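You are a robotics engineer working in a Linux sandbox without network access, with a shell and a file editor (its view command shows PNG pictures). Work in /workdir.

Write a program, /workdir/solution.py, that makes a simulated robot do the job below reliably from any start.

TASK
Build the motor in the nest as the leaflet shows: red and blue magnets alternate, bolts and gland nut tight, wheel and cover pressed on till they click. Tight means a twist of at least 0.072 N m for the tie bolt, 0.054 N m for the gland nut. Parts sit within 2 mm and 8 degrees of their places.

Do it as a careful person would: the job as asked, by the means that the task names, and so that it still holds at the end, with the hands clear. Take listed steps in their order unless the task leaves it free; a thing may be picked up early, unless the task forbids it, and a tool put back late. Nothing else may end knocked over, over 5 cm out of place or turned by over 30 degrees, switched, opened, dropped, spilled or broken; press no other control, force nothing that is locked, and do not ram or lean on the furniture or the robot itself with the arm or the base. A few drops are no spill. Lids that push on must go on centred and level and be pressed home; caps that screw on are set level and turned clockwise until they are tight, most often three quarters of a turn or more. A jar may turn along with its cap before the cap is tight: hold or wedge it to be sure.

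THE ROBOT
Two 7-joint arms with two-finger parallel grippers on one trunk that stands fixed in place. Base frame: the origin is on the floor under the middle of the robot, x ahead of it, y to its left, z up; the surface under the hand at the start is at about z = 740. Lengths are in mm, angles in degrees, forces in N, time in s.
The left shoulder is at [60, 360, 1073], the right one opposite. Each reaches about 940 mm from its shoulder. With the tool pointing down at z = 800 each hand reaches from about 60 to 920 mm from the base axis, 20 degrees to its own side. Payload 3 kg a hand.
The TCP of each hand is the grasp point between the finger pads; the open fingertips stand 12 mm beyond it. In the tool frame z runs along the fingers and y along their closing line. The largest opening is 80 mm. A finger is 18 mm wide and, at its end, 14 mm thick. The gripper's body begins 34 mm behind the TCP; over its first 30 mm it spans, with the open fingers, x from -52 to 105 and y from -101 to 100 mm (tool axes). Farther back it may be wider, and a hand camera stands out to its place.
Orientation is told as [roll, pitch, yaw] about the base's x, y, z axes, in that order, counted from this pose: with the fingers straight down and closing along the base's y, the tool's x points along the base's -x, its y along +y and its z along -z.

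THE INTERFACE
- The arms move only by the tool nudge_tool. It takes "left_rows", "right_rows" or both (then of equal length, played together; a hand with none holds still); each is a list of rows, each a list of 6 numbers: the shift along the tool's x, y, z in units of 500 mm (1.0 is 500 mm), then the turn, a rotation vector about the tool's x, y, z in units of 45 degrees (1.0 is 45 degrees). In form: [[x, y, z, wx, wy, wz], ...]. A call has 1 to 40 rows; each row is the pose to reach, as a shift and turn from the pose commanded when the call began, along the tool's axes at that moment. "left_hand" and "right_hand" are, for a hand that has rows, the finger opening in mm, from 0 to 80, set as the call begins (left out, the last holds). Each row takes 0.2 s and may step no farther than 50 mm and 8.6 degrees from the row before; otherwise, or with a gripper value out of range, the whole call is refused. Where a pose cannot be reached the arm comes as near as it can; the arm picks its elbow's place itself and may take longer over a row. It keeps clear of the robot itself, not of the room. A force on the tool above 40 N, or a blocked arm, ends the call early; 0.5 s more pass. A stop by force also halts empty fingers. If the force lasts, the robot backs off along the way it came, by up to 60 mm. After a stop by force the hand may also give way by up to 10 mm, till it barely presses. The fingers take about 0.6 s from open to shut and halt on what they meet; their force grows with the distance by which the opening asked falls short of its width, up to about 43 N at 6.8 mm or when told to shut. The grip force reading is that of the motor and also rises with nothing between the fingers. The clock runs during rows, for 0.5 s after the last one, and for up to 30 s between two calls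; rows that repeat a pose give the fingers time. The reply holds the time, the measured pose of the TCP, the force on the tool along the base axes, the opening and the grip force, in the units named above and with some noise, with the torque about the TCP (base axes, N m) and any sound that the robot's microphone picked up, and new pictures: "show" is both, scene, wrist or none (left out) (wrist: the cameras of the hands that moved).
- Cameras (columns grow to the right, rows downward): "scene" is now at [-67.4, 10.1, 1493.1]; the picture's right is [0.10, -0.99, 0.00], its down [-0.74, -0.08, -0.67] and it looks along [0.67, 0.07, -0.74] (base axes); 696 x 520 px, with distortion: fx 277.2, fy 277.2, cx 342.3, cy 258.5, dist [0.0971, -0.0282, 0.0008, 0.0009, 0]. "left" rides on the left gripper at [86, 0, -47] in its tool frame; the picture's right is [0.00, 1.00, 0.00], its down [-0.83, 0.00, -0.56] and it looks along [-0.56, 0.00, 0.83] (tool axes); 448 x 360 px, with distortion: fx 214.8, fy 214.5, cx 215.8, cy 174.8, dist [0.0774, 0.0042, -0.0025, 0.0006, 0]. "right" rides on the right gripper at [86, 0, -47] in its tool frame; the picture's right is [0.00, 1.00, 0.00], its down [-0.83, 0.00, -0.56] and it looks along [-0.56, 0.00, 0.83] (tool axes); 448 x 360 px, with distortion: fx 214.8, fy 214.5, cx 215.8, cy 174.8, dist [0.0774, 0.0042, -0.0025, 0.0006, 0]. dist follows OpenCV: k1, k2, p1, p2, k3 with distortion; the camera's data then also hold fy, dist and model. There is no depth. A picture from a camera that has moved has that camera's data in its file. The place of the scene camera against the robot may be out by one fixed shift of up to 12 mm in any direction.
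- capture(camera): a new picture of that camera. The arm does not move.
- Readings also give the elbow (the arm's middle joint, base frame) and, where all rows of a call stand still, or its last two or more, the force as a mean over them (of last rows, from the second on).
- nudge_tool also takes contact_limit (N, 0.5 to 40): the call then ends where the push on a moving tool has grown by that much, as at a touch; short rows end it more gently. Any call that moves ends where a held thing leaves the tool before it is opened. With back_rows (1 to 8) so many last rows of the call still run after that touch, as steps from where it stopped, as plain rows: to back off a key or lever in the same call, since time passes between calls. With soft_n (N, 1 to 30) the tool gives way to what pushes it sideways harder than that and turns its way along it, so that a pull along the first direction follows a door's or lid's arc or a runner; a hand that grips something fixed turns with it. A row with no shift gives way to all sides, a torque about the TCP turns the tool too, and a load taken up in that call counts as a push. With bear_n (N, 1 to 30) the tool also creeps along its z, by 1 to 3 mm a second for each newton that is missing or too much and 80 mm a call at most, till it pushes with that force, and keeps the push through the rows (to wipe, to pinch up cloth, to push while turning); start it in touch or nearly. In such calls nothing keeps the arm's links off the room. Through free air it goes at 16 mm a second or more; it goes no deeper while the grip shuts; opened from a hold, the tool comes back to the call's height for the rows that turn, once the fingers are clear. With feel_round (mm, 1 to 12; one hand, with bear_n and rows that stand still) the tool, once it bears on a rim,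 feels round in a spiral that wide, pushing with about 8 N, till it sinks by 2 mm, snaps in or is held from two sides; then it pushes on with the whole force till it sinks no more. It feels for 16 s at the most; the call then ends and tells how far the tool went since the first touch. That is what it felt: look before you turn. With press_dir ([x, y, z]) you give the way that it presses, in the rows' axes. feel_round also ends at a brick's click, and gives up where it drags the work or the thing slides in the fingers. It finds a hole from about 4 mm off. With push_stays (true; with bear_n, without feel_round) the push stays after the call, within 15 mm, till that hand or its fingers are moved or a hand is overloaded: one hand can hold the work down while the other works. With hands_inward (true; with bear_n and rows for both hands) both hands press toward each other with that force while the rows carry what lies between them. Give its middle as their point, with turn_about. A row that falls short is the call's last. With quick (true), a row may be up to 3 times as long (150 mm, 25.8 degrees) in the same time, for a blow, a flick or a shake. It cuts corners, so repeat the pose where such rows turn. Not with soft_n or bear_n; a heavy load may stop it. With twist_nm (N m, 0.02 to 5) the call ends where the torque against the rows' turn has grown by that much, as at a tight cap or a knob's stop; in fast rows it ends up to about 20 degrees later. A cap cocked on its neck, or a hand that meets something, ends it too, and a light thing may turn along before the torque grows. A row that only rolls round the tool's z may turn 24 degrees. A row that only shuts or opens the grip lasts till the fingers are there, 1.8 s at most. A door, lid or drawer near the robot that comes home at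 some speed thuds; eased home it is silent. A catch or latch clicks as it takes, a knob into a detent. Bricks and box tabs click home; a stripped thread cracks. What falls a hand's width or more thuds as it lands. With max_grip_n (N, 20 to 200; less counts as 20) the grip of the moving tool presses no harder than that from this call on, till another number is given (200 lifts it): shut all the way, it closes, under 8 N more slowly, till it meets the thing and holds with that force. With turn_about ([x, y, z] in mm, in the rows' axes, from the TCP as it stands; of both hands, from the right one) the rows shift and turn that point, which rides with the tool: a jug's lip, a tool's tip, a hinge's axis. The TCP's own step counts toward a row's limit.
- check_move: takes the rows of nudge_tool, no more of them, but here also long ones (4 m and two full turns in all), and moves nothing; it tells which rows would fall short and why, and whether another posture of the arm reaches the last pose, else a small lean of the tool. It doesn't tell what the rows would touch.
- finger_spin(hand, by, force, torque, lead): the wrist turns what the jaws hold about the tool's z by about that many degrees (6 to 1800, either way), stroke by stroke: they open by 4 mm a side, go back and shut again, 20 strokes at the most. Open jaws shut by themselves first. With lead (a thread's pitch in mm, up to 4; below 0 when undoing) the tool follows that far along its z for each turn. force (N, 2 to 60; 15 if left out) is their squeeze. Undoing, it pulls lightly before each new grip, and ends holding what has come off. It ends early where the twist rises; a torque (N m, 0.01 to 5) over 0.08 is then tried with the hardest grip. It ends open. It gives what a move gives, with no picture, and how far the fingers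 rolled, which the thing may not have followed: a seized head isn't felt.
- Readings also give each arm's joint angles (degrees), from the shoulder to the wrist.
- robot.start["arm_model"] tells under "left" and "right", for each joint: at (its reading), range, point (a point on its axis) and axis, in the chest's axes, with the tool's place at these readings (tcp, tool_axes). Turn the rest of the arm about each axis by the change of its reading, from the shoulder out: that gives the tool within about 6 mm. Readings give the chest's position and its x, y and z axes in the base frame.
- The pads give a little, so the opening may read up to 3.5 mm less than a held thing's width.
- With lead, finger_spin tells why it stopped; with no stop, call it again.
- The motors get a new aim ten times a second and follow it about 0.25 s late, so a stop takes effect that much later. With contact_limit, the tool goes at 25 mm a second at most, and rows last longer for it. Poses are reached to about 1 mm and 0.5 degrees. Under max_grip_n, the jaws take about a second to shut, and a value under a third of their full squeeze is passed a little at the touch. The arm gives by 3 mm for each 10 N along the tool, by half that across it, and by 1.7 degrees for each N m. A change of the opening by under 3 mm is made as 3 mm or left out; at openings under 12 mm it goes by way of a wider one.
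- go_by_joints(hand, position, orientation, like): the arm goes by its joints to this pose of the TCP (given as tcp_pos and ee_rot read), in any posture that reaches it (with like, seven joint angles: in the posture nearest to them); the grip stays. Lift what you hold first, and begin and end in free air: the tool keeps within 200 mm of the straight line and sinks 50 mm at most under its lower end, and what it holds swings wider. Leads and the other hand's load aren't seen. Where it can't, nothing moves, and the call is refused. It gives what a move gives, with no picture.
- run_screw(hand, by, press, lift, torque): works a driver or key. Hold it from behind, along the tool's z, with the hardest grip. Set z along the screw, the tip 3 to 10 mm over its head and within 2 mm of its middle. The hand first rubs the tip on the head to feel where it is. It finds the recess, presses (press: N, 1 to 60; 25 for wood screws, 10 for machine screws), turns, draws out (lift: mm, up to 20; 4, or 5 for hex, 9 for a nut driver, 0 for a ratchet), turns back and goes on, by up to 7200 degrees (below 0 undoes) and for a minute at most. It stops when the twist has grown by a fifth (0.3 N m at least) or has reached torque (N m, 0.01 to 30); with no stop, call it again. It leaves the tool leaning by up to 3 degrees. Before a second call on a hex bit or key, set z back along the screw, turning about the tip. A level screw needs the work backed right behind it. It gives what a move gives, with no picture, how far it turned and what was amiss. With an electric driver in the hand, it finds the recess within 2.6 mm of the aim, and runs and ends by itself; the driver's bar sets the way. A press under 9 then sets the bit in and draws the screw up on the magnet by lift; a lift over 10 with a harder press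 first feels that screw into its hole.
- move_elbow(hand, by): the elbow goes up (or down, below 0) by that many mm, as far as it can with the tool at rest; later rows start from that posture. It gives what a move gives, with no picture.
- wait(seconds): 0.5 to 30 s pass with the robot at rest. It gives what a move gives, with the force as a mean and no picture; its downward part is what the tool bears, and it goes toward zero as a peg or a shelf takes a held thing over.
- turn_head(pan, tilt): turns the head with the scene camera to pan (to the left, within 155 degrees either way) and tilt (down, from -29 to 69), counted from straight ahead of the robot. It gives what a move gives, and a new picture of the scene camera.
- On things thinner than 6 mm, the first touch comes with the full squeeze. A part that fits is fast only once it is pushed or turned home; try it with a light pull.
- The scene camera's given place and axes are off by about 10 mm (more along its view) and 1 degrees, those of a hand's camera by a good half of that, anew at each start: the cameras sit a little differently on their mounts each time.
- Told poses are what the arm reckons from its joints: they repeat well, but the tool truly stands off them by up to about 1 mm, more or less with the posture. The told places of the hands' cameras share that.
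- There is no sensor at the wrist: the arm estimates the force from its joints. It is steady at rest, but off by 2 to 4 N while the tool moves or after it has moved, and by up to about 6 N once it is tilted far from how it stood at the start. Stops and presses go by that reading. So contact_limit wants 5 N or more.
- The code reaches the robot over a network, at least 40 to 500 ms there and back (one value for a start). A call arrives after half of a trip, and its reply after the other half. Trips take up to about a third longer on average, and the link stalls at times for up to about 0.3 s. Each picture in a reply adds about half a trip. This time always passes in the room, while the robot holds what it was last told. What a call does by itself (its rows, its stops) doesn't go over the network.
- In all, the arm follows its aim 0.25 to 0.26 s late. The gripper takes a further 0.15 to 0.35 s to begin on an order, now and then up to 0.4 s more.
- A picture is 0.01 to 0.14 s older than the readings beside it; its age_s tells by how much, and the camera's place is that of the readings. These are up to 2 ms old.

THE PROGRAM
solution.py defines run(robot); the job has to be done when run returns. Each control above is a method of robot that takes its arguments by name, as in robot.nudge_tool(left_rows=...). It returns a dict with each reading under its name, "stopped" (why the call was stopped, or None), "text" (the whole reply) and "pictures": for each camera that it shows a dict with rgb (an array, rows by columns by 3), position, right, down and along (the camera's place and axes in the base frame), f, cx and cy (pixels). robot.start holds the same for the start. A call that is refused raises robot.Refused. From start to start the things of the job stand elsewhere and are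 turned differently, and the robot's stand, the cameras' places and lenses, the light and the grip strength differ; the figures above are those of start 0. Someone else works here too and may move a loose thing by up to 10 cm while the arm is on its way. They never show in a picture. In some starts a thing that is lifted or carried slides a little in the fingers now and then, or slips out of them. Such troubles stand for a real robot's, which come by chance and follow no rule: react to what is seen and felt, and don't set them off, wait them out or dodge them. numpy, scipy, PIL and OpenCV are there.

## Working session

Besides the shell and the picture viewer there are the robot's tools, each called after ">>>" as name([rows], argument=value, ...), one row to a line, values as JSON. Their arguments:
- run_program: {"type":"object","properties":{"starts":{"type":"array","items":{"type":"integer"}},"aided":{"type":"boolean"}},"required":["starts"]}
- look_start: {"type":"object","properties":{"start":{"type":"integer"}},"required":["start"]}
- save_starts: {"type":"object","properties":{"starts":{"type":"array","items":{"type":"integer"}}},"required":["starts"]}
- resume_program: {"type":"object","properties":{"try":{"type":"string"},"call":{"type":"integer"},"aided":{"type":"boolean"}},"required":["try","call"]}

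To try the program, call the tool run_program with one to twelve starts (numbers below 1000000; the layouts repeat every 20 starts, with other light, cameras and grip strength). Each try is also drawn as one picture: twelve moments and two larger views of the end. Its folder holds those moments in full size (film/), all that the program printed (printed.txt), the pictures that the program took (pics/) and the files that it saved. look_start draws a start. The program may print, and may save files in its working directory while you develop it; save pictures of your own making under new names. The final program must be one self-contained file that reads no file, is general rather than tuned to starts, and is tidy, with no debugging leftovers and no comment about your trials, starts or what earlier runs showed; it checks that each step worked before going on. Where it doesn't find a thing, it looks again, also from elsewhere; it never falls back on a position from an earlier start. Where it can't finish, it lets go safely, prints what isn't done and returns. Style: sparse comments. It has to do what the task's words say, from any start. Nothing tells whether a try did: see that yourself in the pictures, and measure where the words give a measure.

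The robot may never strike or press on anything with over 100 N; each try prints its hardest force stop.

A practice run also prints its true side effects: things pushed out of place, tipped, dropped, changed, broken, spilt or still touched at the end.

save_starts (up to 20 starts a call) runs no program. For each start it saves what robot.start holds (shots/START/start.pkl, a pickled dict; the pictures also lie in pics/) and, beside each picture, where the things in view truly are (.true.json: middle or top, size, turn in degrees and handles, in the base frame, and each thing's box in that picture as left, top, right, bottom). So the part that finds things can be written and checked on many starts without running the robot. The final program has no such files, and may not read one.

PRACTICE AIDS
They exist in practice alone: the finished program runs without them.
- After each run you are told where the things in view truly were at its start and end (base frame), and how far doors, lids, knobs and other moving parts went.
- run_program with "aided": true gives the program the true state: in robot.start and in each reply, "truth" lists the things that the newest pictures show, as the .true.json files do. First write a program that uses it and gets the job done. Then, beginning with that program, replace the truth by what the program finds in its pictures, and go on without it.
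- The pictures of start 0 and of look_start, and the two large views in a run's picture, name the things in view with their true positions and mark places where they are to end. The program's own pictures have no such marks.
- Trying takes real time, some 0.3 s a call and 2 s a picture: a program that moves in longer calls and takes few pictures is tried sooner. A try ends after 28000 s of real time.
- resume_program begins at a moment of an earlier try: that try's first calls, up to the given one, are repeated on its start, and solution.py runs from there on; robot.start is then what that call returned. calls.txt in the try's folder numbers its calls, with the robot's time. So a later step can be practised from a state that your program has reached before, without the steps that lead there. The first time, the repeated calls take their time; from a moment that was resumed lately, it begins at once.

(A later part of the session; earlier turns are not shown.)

```bash
cd /workdir; ls; ls dev dev/old; wc -l dev/v*.py
```

```text
dev
pics
runs
shots
solution.py
start0
summ.py
tab.py
dev:
base.py
dv.py
e1.py
ed.py
fix16.pkl
h_dev.py
h_log.py
lay.py
layouts.pkl
leaflets.pkl
lg.py
meas.py
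mk.py
nests.pkl
old
qcal.py
sheet.py
survey.pkl
survey2.pkl
t1.py
t2.py
t3.py
t4.py
t5.py
t6.py
t7.py
t8.py
t9.py
v1_geom.py
v2_parts.py
v3_arm.py
v4_bench.py
v5_sight.py
v6_plans.py
v8_job.py
x.py
x1.py
x2.py
x3.py

dev/old:
v1_geom.py
v2_parts.py
v3_arm.py
v4_job.py
v5_skills.py
v6_hands_ctx4.py
v7_job_ctx4.py
x.py
x1.py
x2.py
  443 dev/v1_geom.py
  120 dev/v2_parts.py
  245 dev/v3_arm.py
  133 dev/v4_bench.py
  270 dev/v5_sight.py
  198 dev/v6_plans.py
    1 dev/v8_job.py
 1410 total
```

```bash
cd /workdir/dev; cat v1_geom.py v2_parts.py
```

```text
"""Builds the brushless motor in its nest, following the leaflet's steps."""
import functools
import itertools

import cv2
import numpy as np
from scipy import ndimage
from scipy.optimize import least_squares, linear_sum_assignment
from scipy.spatial.transform import Rotation


# ---------------------------------------------------------------- poses

def pose(x=0.0, y=0.0, z=0.0, yaw=0.0, roll=0.0, pitch=0.0):
    T = np.eye(4)
    T[:3, :3] = Rotation.from_euler("xyz", [roll, pitch, yaw], degrees=True).as_matrix()
    T[:3, 3] = x, y, z
    return T


def twist(v):
    """Pose from a shift and a rotation vector in degrees."""
    T = np.eye(4)
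    T[:3, :3] = Rotation.from_rotvec(v[3:6], degrees=True).as_matrix()
    T[:3, 3] = v[:3]
    return T


def untwist(T):
    return np.r_[T[:3, 3], Rotation.from_matrix(T[:3, :3]).as_rotvec(degrees=True)]


def inv(T):
    out = np.eye(4)
    out[:3, :3] = T[:3, :3].T
    out[:3, 3] = -T[:3, :3].T @ T[:3, 3]
    return out


def apply(T, points):
    return np.asarray(points, float) @ T[:3, :3].T + T[:3, 3]


def shifted(T, x=0.0, y=0.0, z=0.0):
    out = T.copy()
    out[:3, 3] += x, y, z
    return out


def wrap(angle, period=360.0):
    return (angle + period / 2) % period - period / 2


def unit(v):
    return v / (np.linalg.norm(v, axis=-1, keepdims=True) + 1e-9)


def spread(poses, points):
    """The points as each of the poses carries them."""
    poses = np.asarray(poses)
    return points @ poses[:, :3, :3].transpose(0, 2, 1) + poses[:, None, :3, 3]


def about(point, turn):
    """A turn (rotation vector, degrees) about a point."""
    return twist(np.r_[point, turn]) @ pose(*-np.asarray(point))


def yaw_of(T):
    return np.degrees(np.arctan2(T[..., 1, 0] - T[..., 0, 1], T[..., 0, 0] + T[..., 1, 1]))


def tilt_of(T):
    return np.degrees(np.arccos(np.clip(T[..., 2, 2], -1, 1)))


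def apart(A, B):
    return float(np.hypot(*(A[:2, 3] - B[:2, 3])))


DOWN = np.diag([-1.0, 1.0, -1.0, 1.0])
UP = np.array([0.0, 0.0, 1.0])


# ---------------------------------------------------------------- shapes

class Disc:
    def __init__(self, r, x=0.0, y=0.0):
        self.r, self.c = r, np.array([x, y], float)
        a = np.arange(20) * np.pi / 10
        self.p = self.c + r * np.c_[np.cos(a), np.sin(a)]

    def outside(self, q):
        return np.hypot(q[..., 0] - self.c[0], q[..., 1] - self.c[1]) - self.r

    def rim(self, step):
        n = 4 * max(3, int(np.pi * self.r / step / 2))
        a = (np.arange(n) + 0.5) * 2 * np.pi / n
        out = np.c_[np.cos(a), np.sin(a)]
        return self.c + self.r * out, out

    def sides(self, eye):
        d = eye[:2] - self.c
        if np.hypot(*d) < 1.2 * self.r:
            return np.zeros((0, 2)), np.zeros((0, 2))
        a = np.arctan2(d[1], d[0]) + np.arccos(self.r / np.hypot(*d)) * np.array([-1, 1])
        out = np.c_[np.cos(a), np.sin(a)]
        return self.c + self.r * out, out


class Poly:
    """Convex outline, corners given anticlockwise."""

    def __init__(self, corners):
        self.p = np.array(corners, float)
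        self.d = np.roll(self.p, -1, 0) - self.p
        self.n = np.c_[self.d[:, 1], -self.d[:, 0]] / np.linalg.norm(self.d, axis=1)[:, None]
        self.h = (self.n * self.p).sum(1)
        self.c = self.p.mean(0)
        self.r = np.linalg.norm(self.p - self.c, axis=1).max()

    def outside(self, q):
        return (q[..., :2] @ self.n.T - self.h).max(-1)

    def rim(self, step):
        points, out = [], []
        for p, d, n in zip(self.p, self.d, self.n):
            length = np.hypot(*d)
            k = max(1, int((length - 1.5) / step))
            along = 0.5 + (np.arange(k) - (k - 1) / 2) * step / length
            points.append(p + along[:, None] * d)
            out.append(np.tile(n, (k, 1)))
        return np.vstack(points), np.vstack(out)

    def sides(self, eye):
        front = self.n @ eye[:2] > self.h
        edge = front != np.roll(front, 1)
        out = self.n + np.roll(self.n, 1, 0)
        return self.p[edge], (out / np.linalg.norm(out, axis=1)[:, None])[edge]


def box(a, b, x=0.0, y=0.0, cut=0.0):
    """Rectangle of half sizes a, b, its corners cut by that much."""
    if not cut:
        return Poly([(x + a, y - b), (x + a, y + b), (x - a, y + b), (x - a, y - b)])
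    quarter = [(a, b - cut), (a - cut, b)]
    half = quarter + [(-u, v) for u, v in quarter[::-1]]
    return Poly(np.array(half + [(-u, -v) for u, v in half]) + (x, y))


def hull(points):
    return Poly(cv2.convexHull(np.round(points[:, :2], 1).astype(np.float32))[:, 0])


class Slab:
    """An upright prism. show: its edges worth matching (top, sides, bottom, holes' rims above and under)."""

    def __init__(self, outline, z0, z1, show="", holes=()):
        self.outline, self.z0, self.z1, self.show = outline, z0, z1, show
        self.holes = [h if isinstance(h, tuple) else (h, z0 - 1, z1 + 1) for h in holes]
        self.points = np.array([(x, y, z) for z in (z0, z1) for x, y in outline.p])

    def distance(self, q):
        return np.maximum(self.outline.outside(q), np.maximum(self.z0 - q[..., 2], q[..., 2] - self.z1))

    def hides(self, points, eye, grow):
        ray = eye - points + 1e-6
        offset, flat = points[:, :2] - self.outline.c, (ray[:, :2] ** 2).sum(1)
        middle = -(offset * ray[:, :2]).sum(1) / flat
        half = np.sqrt(np.maximum(middle ** 2 - ((offset ** 2).sum(1) - (self.outline.r + grow) ** 2) / flat, 0))
        levels = (np.array([self.z0 + 0.1, self.z1 - 0.1]) - points[:, 2:]) / ray[:, 2:]
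        near = np.maximum(np.maximum(levels.min(1), middle - half), 0.003)
        far = np.minimum(np.minimum(levels.max(1), middle + half), 1.0)
        hidden = far > near
        if hidden.any():
            t = near[hidden, None] + (far - near)[hidden, None] * np.linspace(0.01, 0.99, 11)
            q = points[hidden, None] + t[..., None] * ray[hidden, None]
            inside = self.outline.outside(q) < grow
            for hole, low, high in self.holes:
                inside &= ~((hole.outside(q) < -grow) & (q[..., 2] >= low) & (q[..., 2] <= high))
            hidden[hidden] = inside.any(1)
        return hidden


class Shape:
    """A thing made of slabs, with further marks (outline, z) on its faces."""

    def __init__(self, *slabs, marks=(), step=1.2):
        self.slabs, self.step = slabs, step
        rims = list(marks)
        for s in slabs:
            rims += [(s.outline, z) for key, z in (("t", s.z1), ("b", s.z0)) if key in s.show]
            rims += [(h[0], z) for key, z in (("h", s.z1), ("u", s.z0)) if key in s.show for h in s.holes
                     if h[1] < z < h[2]]
        self.rims = []
        for outline, z in rims:
            p, out = outline.rim(step)
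            zero = np.zeros(len(p))
            self.rims.append((np.c_[p, zero + z], np.c_[-out[:, 1], out[:, 0], zero], np.c_[out, zero]))
        self.points = np.vstack([s.points for s in slabs])
        self.height = self.points[:, 2].max()
        self.middle = (self.points.min(0) + self.points.max(0)) / 2
        self.radius = np.linalg.norm(self.points - self.middle, axis=1).max()

    def distance(self, q):
        return np.min([s.distance(q) for s in self.slabs], 0)

    @functools.lru_cache(None)
    def skin(self, step):
        """Points on the surface, about that far apart."""
        points = []
        for s in self.slabs:
            rim = s.outline.rim(step)[0]
            rim = np.vstack([rim, s.outline.p]) if isinstance(s.outline, Poly) else rim
            face = lattice(s.outline.r, step)[:, :2] + s.outline.c
            face = face[s.outline.outside(face) < -1]
            points += [(*p, z) for z in np.linspace(s.z0, s.z1, int((s.z1 - s.z0) / step) + 2) for p in rim]
            points += [(*p, z) for z in (s.z0, s.z1) for p in face]
        points = np.array(points)
        return points[self.distance(points) > -0.5]

    def hides(self, points, eye, grow):
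        return np.any([s.hides(points, eye, grow) for s in self.slabs], 0)

    def edges(self, eye):
        """Points, tangents, outward normals and curve numbers of the edges seen from eye."""
        curves = list(self.rims)
        for s in self.slabs:
            if "s" in s.show:
                p, out = s.outline.sides(eye)
                z = np.arange(s.z0 + 1, s.z1 - 0.5, 1.5 * self.step)
                n = len(p) * len(z)
                curves.append((np.c_[np.repeat(p, len(z), 0), np.tile(z, len(p))], np.tile([0, 0, 1.0], (n, 1)),
                               np.c_[np.repeat(out, len(z), 0), np.zeros(n)]))
        ids = np.concatenate([np.full(len(c[0]), i) for i, c in enumerate(curves)])
        P, T, N = (np.vstack([c[k] for c in curves]) for k in range(3))
        seen = ~self.hides(P, eye, -0.25)
        return P[seen], T[seen], N[seen], ids[seen]


# ---------------------------------------------------------------- pictures

class View:
    """One picture; told is the camera's pose as reported, camera the corrected one."""

    def __init__(self, picture, fix=np.eye(4), shift=0.0):
        self.rgb = picture["rgb"]
        self.image = self.rgb.astype(np.float32)
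        self.f = np.array([picture["f"], picture.get("fy", picture["f"])])
        self.c = np.array([picture["cx"], picture["cy"]])
        self.dist = np.array(picture.get("dist", np.zeros(5)), float)
        self.told = np.eye(4)
        axes = np.array([picture["right"], picture["down"], picture["along"]]).T
        self.told[:3, :3] = Rotation.from_matrix(axes).as_matrix()
        self.told[:3, 3] = np.add(picture["position"], shift)
        self.camera, self.blockers = self.told @ fix, []
        self.size = np.array(self.rgb.shape[1::-1])
        self._fields = {}
        grey = self.image.mean(2)
        soft = np.log(cv2.GaussianBlur(self.image, (0, 0), 0.7) + 4)
        self.tint = soft[..., ::2] - soft[..., 1:2]
        self.noise = max(0.4, 1.48 * np.median(np.abs(cv2.Laplacian(grey, cv2.CV_32F))) / 3.0)

    def correct(self, fix, shift):
        self.told = shifted(self.told, *shift)
        self.camera, self.blockers = self.told @ fix, [(shape, shifted(T, *shift)) for shape, T in self.blockers]

    def pixels(self, q):
        """Pixels of points given in the camera's frame."""
        depth = np.maximum(q[..., 2], 1e-3)
        x, y = np.clip(q[..., 0] / depth, -1.9, 1.9), np.clip(q[..., 1] / depth, -1.9, 1.9)
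        k1, k2, p1, p2, k3 = self.dist
        r2 = np.minimum(x * x + y * y, 2.6)
        g = 1 + r2 * (k1 + r2 * (k2 + r2 * k3))
        return np.stack([x * g + 2 * p1 * x * y + p2 * (r2 + 2 * x * x),
                         y * g + p1 * (r2 + 2 * y * y) + 2 * p2 * x * y], -1) * self.f + self.c

    def project(self, points):
        return self.pixels(apply(inv(self.camera), points))

    def colours(self, points, others, image):
        """What the image holds at those of the points that show."""
        uv = self.project(points)
        return sample(image, uv[self.within(uv) & unhidden(points, self.camera[:3, 3], (*others, *self.blockers))])

    def on_level(self, uv, z):
        K = np.array([[self.f[0], 0, self.c[0]], [0, self.f[1], self.c[1]], [0, 0, 1]])
        n = cv2.undistortPoints(np.asarray(uv, float).reshape(-1, 1, 2), K, self.dist).reshape(-1, 2)
        rays = np.c_[n, np.ones(len(n))] @ self.camera[:3, :3].T
        return self.camera[:3, 3] + rays * (z - self.camera[2, 3]) / np.minimum(rays[:, 2:], -1e-3)

    def within(self, uv, border=3):
        return ((uv >= border) & (uv <= self.size - 1 - border)).all(-1)

    def outline(self, things, grow=0):
        """Mask of the pixels that these (shape, pose) cover, grown by that many pixels."""
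        mask = np.zeros(self.rgb.shape[:2], np.uint8)
        for shape, T in things:
            for slab in shape.slabs:
                q = apply(inv(self.camera) @ T, np.vstack([slab.points, (slab.points + np.roll(slab.points, 1, 0)) / 2]))
                if (q[:, 2] > 5).sum() > 2:
                    uv = np.round(8 * self.pixels(q[q[:, 2] > 5])).astype(np.int32)
                    cv2.fillConvexPoly(mask, cv2.convexHull(uv), 1, shift=3)
        brush = np.ones((2 * abs(grow) + 1,) * 2, np.uint8)
        return (cv2.dilate if grow > 0 else cv2.erode)(mask, brush) > 0

    def field(self, blur):
        """Edge strength by direction, as a vector at twice the edge's angle, of length below 1."""
        if blur not in self._fields:
            soft = cv2.GaussianBlur(self.image, (0, 0), blur)
            gx, gy = (cv2.Sobel(soft, cv2.CV_32F, *d, ksize=3) / 8 for d in ((1, 0), (0, 1)))
            xx, yy, xy = (gx * gx).mean(2), (gy * gy).mean(2), (gx * gy).mean(2)
            level = (0.03 * soft.mean(2) + 1.0) / np.hypot(blur, 1.0) + 0.7 * self.noise / blur ** 2
            self._fields[blur] = np.dstack([xx - yy, 2 * xy]) / (xx + yy + level ** 2)[..., None]
        return self._fields[blur]


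def sample(image, uv):
    n = uv.size // 2
    flat = np.zeros((n // 256 + 1, 256, 2), np.float32)
    flat.reshape(-1, 2)[:n] = uv.reshape(-1, 2)
    out = cv2.remap(image, flat, None, cv2.INTER_LINEAR, borderMode=cv2.BORDER_REPLICATE)
    return out.reshape(-1, *image.shape[2:])[:n].reshape(uv.shape[:-1] + image.shape[2:])


def unhidden(points, eye, things):
    """Which points none of the things (shape, pose) hides from the eye."""
    seen = np.ones(len(points), bool)
    for shape, T in things:
        back = inv(T)
        q, e = apply(back, points), apply(back, eye)
        near = np.linalg.norm(np.cross(shape.middle - e, unit(q - e)), axis=1) < shape.radius + 1
        if near.any():
            seen[near] &= ~shape.hides(q[near], e, 0.6)
    return seen


def visible_edges(view, shape, Q, others):
    """The edges that show with the shape at Q (camera frame): points, outward normals, curves, pixels, pixel normals."""
    P, T, N, ids = shape.edges(inv(Q)[:3, 3])
    uv = view.pixels(apply(Q, P))
    d = view.pixels(apply(Q, P + 0.1 * T)) - uv
    n = np.c_[d[:, 1], -d[:, 0]] / (np.linalg.norm(d, axis=1)[:, None] + 1e-9)
    keep = view.within(uv) & unhidden(apply(view.camera @ Q, P), view.camera[:3, 3], (*others, *view.blockers))
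    return P[keep], N[keep], ids[keep], uv[keep], n[keep]


def nearest_edges(view, uv, n, window):
    """Offset along n to the best edge within the window, and a weight from its contrast."""
    steps = np.arange(-window - 1.5, window + 1.51, 0.5)
    t = np.c_[-n[:, 1], n[:, 0]]
    line = uv[:, None] + steps[None, :, None] * n[:, None]
    profile = sum(sample(view.image, line + k * t[:, None]) for k in (-1.2, -0.4, 0.4, 1.2)) / 4
    slope = (profile[:, 4:] + 2 * profile[:, 3:-1] - 2 * profile[:, 1:-3] - profile[:, :-4]) / 4
    g = np.sqrt((slope ** 2).mean(2))
    at = steps[3:-3]
    mid = g[:, 1:-1]
    peaks = np.where((mid >= g[:, :-2]) & (mid >= g[:, 2:]), mid, 0)
    k = (np.sqrt(peaks) * np.exp(-0.5 * (at / (0.7 * window)) ** 2)).argmax(1)
    i = np.arange(len(k))
    a, b, c = g[i, k], g[i, k + 1], g[i, k + 2]
    offset = at[k] + 0.25 * (a - c) / np.minimum(a - 2 * b + c, -1e-6)
    level = 0.035 * profile.mean((1, 2)) + 0.8 * view.noise + 0.5
    strength = peaks[i, k] ** 2
    return np.clip(offset, -window - 1, window + 1), strength / (strength + level ** 2)


class Fit:
    def __init__(self, x, score, count):
        self.x, self.score, self.count, self.pose = x, score, count, None


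def refine(views, shape, place, x0, sigma, others=(), windows=(4, 3, 2, 1.5, 1.5), start=None, slack=0.3):
    """Fits the numbers x, where place(x, view) is the shape's pose in the camera's frame, to the pictures' edges.

    x0 and sigma are the prior; each curve may also grow or shrink by about slack mm."""
    x0, sigma = np.array(x0, float), np.array(sigma, float)
    x = x0.copy() if start is None else np.array(start, float)
    m, curves = len(x), len(shape.rims) + len(shape.slabs)
    grown = np.zeros(curves)
    prior = np.r_[1 / sigma ** 2, np.full(curves, 1 / slack ** 2)]
    for window in windows:
        rows = []
        for view in views:
            Q = place(x, view)
            P, N, ids, _, n = visible_edges(view, shape, Q, others)
            if len(P) < 4:
                continue
            P = P + N * grown[ids, None]
            uv = view.pixels(apply(Q, P))
            J = np.zeros((len(P), m + curves))
            for k in range(m):
                moved = view.pixels(apply(place(x + 0.01 * np.eye(m)[k], view), P))
                J[:, k] = ((moved - uv) * n).sum(1) / 0.01
            J[np.arange(len(P)), m + ids] = ((view.pixels(apply(Q, P + 0.01 * N)) - uv) * n).sum(1) / 0.01
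            rows.append((J, *nearest_edges(view, uv, n, window)))
        if not rows:
            return Fit(x, 0.0, 0)
        J, r, w = (np.concatenate(c) for c in zip(*rows))
        step = np.zeros(m + curves)
        for scale in (0.6, 0.4, 0.3):
            weight = w / (1 + ((r - J @ step) / (scale * window)) ** 2) ** 2
            H = J.T @ (J * weight[:, None]) + np.diag(prior)
            step = np.linalg.solve(H, J.T @ (weight * r) - prior * np.r_[x - x0, grown])
        x, grown = x + step[:m], grown + step[m:]
    score = float(np.mean(w * np.exp(-0.5 * ((r - J @ step) / 0.7) ** 2)))
    return Fit(x, score, len(r))


def lattice(span, step, heights=(0.0,)):
    g = np.arange(-int(span / step), int(span / step) + 1) * step
    return np.array([(x, y, z) for x in g for y in g for z in heights], float)


def scan(views, shape, poses, shifts, others=(), blur=1.2, most=140):
    """For each pose the shift at which the shape's edges match the pictures best: [(score, pose)], best first."""
    found = []
    for T in poses:
        total, weight = 0.0, 1e-6
        for view in views:
            back = inv(view.camera)
            P, _, _, _, n = visible_edges(view, shape, back @ T, others)
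            if len(P) < 12:
                continue
            pick = np.linspace(0, len(P) - 1, min(most, len(P))).astype(int)
            uv = view.pixels(apply(back @ T, P[pick])[None] + (shifts @ back[:3, :3].T)[:, None])
            along = np.c_[n[pick, 0] ** 2 - n[pick, 1] ** 2, 2 * n[pick, 0] * n[pick, 1]]
            total = total + len(P) * ((sample(view.field(blur), uv) * along).sum(-1) * view.within(uv, 1)).mean(1)
            weight += len(P)
        found.append((float(np.max(total) / weight), shifted(T, *shifts[np.argmax(total)])))
    return sorted(found, key=lambda f: -f[0])


def settle(views, shape, T, sigma, others=(), **options):
    """The shape's pose near T as the pictures show it; sigma is the doubt in shift and turn about its middle."""
    middle = apply(T, shape.middle)

    def moved(x):
        return shifted(about(middle, x[3:]) @ T, *x[:3])

    fit = refine(views, shape, lambda x, view: inv(view.camera) @ moved(x), np.zeros(6), sigma, others, **options)
    fit.pose = moved(fit.x)
    return fit


# ---------------------------------------------------------------- the kit (mm; z = 0 is a thing's underside)

def corners(d):
    return [(d, d), (-d, d), (-d, -d), (d, -d)]


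BOLT_HOLES = corners(23.5)
SLOTS = [(11.8, 0.0), (0.0, 11.8), (-11.8, 0.0), (0.0, -11.8)]

NEST = Shape(Slab(box(61, 61), 0, 6, "t"),
             Slab(box(42.5, 42.5, cut=6), 6, 40, "ts", [(Disc(19.5), 36.2, 41), Disc(5.3)]),
             *(Slab(box(*((4.6, 6.5, s * 35, t * 20.7) if k else (6.5, 4.6, t * 20.7, s * 35))), 40, 45)
               for k in (0, 1) for s in (-1, 1) for t in (-1, 1)),
             marks=[(Disc(19.5), 40), (Disc(5.3), 36.2)], step=2.0)
FLANGE = Shape(Slab(box(30, 30, cut=3), 3, 10, "ts", [(Disc(13.2), 6, 11), Disc(7)]),
               Slab(Disc(24.7), 10, 13.5, "", [Disc(13.6)]),
               marks=[(Disc(14.2), 13.5), (Disc(7.1), 6), (Disc(24), 13.7), *((Disc(2.2, *c), 10) for c in BOLT_HOLES)])
SHIELD = Shape(Slab(box(30, 30, cut=3), 0, 12.3, "ts", [Disc(6)]),
               Slab(Disc(23.9), 12.3, 16.2, "th", [Disc(21.6)]),
               *(Slab(Disc(2.6, *c), 12.3, 17) for c in corners(11.3)),
               *(Slab(Disc(1.3, *c), 17, 23.5) for c in corners(11.3)),
               marks=[(Disc(6), 12.5), *((Disc(2.55, *c), 12.3) for c in BOLT_HOLES)])
ROTOR = Shape(Slab(Disc(4.8), 0, 43, "sb"), Slab(Disc(16.4), 43, 76.5, "ts"), Slab(Disc(4.8), 76.5, 107, "s"),
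              Slab(Disc(3), 107, 115),
              marks=[(box(6.2, 2.2, x, y) if y else box(2.2, 6.2, x, y), 76.7) for x, y in SLOTS], step=1.0)
STATOR = Shape(Slab(box(29.7, 29.7, cut=17), 0, 52, "tsbh", [Disc(24.8)]), Slab(Disc(24.8), 4, 44, "", [Disc(17.5)]),
               Slab(box(2, 8, -32), 30, 42), step=1.6)
BEARING = Shape(Slab(Disc(12.8), 0, 8, "tb", [Disc(5)]), marks=[(Disc(10.7), 8), (Disc(6.9), 8), (Disc(4.9), 8)])
RING = Shape(Slab(Disc(16), 0.3, 3, "tb"), Slab(Disc(8), 3, 7.8, "th", [Disc(4.9)]))
WASHER = Shape(Slab(Disc(12), 0, 1.4, "t", [Disc(5.3)]))
MAGNET = Shape(Slab(box(6, 2), 0, 29.5, "ts"), step=0.7)
BOLT = Shape(Slab(Disc(2.15), 0.6, 66, "s"), Slab(Disc(4.4), 66, 70, "tsb"), step=0.7)
BOLT_HOLE = Shape(Slab(Disc(4), 62, 63, "h", [Disc(2.55)]), step=0.7)
BOARD = Shape(Slab(Disc(20.3), 0, 1.6, "t", [Disc(6.5)]), Slab(box(2.8, 6.2, -16), 1.6, 7.6, "t"),
              marks=[(Disc(3.1, *c), 1.6) for c in corners(11.3)])
WHEEL = Shape(Slab(Disc(12), 0, 9, "tsb"), Slab(Disc(6.5), 9, 10, "h", [Disc(3)]), step=1.0)
COVER = Shape(Slab(Disc(26.6), 0, 21.3, "tsb"), Slab(Disc(25), 21.3, 23), Slab(Disc(7.5), 23, 32, "th", [Disc(4.8)]),
              step=1.6)
NUT = Shape(Slab(Disc(11.8), 0, 11, "sb"), Slab(Disc(11), 11, 15, "th", [Disc(3.8)]), step=1.0)
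DRIVER = Shape(Slab(Disc(3), 0, 85, "s"), Slab(Disc(13), 85, 109), Slab(box(4, 5, -24), 95, 109),
               Slab(box(21, 21, cut=3), 109, 221, "s"), step=1.6,
               marks=[(box(5, 1), 221), (box(1, 5), 221)])

# Fixtures in the nest's frame.
TRAY = Shape(Slab(box(22, 110, 80, 298), 0, 8, "t"),
             *(Slab(Disc(r, 80, y), 8, z) for y in (211, 269, 327, 385) for r, z in ((8, 16.8), (4.4, 24))), step=4)
MAGNET_RACK = Shape(Slab(box(16, 72, -50, -170), 0, 16, "t"), step=4)
BOLT_RACK = Shape(Slab(box(14, 72, 105, -145), 0, 46, "t"), step=4)
TOOL_STAND = Shape(Slab(box(35, 95, 100, -350), 0, 70, "t"), step=4)
ROTOR_STAND = Shape(Slab(box(26, 26, 75, 125, cut=5), 0, 44, "th", [Disc(5.3, 75, 125)]), step=2)
BOARD_STAND = Shape(Slab(Disc(21, -35, -310), 0, 6), Slab(Disc(9, -35, -310), 6, 16.8))
FIXTURES = [NEST, TRAY, MAGNET_RACK, BOLT_RACK, TOOL_STAND, ROTOR_STAND, BOARD_STAND]
NEST_PLATE = Shape(NEST.slabs[0])
PROPS = Shape(Slab(Disc(4, 100, -395), 0, 100), Slab(Disc(17, 100, -395), 90, 198), Slab(box(100, 130, 395, 450), 0, 110), step=50)
WALLS = Shape(Slab(box(900, 50, 0, 705), 0, 900), Slab(box(50, 900, 525, 0), 0, 900), step=50)
LEAFLET = Shape(*(Slab(box(85 - 6.25 * k, 107, 82 + 6.25 * k, y), 0, 19.2 * (k + 1)) for k in range(13) for y in (-107, 107)),
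                step=50)


class Hold:
    """Where the jaws can pinch a part: the width there, a point on its axis, how far the TCP stays short of that point,
    the turns of the jaws that suit (None: any) and how far they may sit off the middle. With placing, the part can go
    into the motor from this hold."""

    def __init__(self, width, z, short=0.0, jaws=None, aside=0.0, placing=False, girth=0.0):
        self.width, self.z, self.short, self.jaws, self.aside, self.placing = width, z, short, jaws, aside, placing
        self.girth = max(girth, width)


class Part:
    """seat and home are poses in the nest's frame; the part looks the same after each period of turn (0: round) and,
    with flips, upside down. Over its seat it meets the motor at the height entry and may be let go below the height
    loose. It is aimed at the part named onto. plug: the middle of its white connector, and its period without that."""

    def __init__(self, name, shape, seat, entry, loose, holds, period=0, flips=False, home=None, onto=None, plug=None):
        self.name, self.shape, self.seat, self.entry, self.loose, self.holds = name, shape, seat, entry, loose, holds
        self.period, self.flips, self.home, self.onto, self.plug = period, flips, home, onto, plug
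        self.flip = pose(z=shape.height, roll=180)
        self.pose, self.lost, self.fitted = None, False, False

    @property
    def middle(self):
        return apply(self.pose, self.shape.middle)


def kit():
    square, eight, wide, flat = (0, 90, 180, 270), range(0, 360, 45), (90, 270), (0, 180)

    def top(*numbers):
        return Hold(*numbers, placing=True)

    def bearing(name, z, entry, loose, short, y, onto):
        return Part(name, BEARING, pose(z=z), entry, loose, [top(25.6, 5.5, short)], 0, True, pose(80, y, 17), onto)

    parts = [
        Part("flange", FLANGE, pose(z=37), 6, 4.5, [top(60, 7, 7, square, 20)], 90),
        bearing("front bearing", 44, 7, 5.5, 9, 211, None),
        Part("rotor", ROTOR, pose(z=12), 40, 5, [top(9.6, 94), Hold(32.8, 56), Hold(9.6, 28)], 90),
        *(Part(f"magnet {i + 1}", MAGNET, None, 30, 18, [top(12, 27, 0, wide), Hold(12, 1, 0, wide), Hold(4, 1, 0, flat)],
               180, True, pose(-50, -116 - 36 * i, 4), "rotor") for i in range(4)),
        Part("balance ring", RING, pose(z=88.5), 38.5, 15, [top(32, 2, 5.5), top(16, 6, 9.8)], home=pose(80, 327, 17),
             onto="rotor"),
        Part("stator", STATOR, pose(z=47.5), 80, 3, [top(59.4, 49, 2, eight), Hold(59.4, 8, 6, eight)], 360,
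             plug=((-31, 0, 36), 45)),
        bearing("rear bearing", 97, 30, 12, 6, 269, "rotor"),
        Part("washer", WASHER, pose(z=105), 22, 10, [top(24, 1.2, 6)], 0, True, pose(80, 385, 17), "rotor"),
        Part("shield", SHIELD, pose(z=97.5), 30, 3, [top(60, 9, 6, square, 20)], 90),
        *(Part(f"bolt {i + 1}", BOLT, pose(*c, 47), 63, 24, [Hold(4.4, 56, placing=True, girth=8.8), Hold(4.4, 34), Hold(4.4, 12)],
               home=pose(105, -91 - 36 * i, 4), onto="shield") for i, c in enumerate(BOLT_HOLES)),
        Part("driver", DRIVER, pose(100, -305, 5), 65, 2, [top(42, 199, 0, square), Hold(42, 135, 0, square)], 360,
             home=pose(100, -305, 5)),
        Part("hall board", BOARD, pose(z=114.5), 12.5, 5, [top(40.6, 1.2, 7.5)], 360, home=pose(-35, -310, 17), onto="shield",
             plug=((-16, 0, 5), 90)),
        Part("wheel", WHEEL, pose(z=119), 8, 2.6, [top(24, 6.5, 6.5)], onto="rotor"),
        Part("cover", COVER, pose(z=110), 20, 3.2, [top(53.2, 17, 2)], onto="shield"),
        Part("gland nut", NUT, pose(z=137), 6, 4.6, [top(23.6, 10, 4)], onto="cover"),
    ]
    return {p.name: p for p in parts}
```

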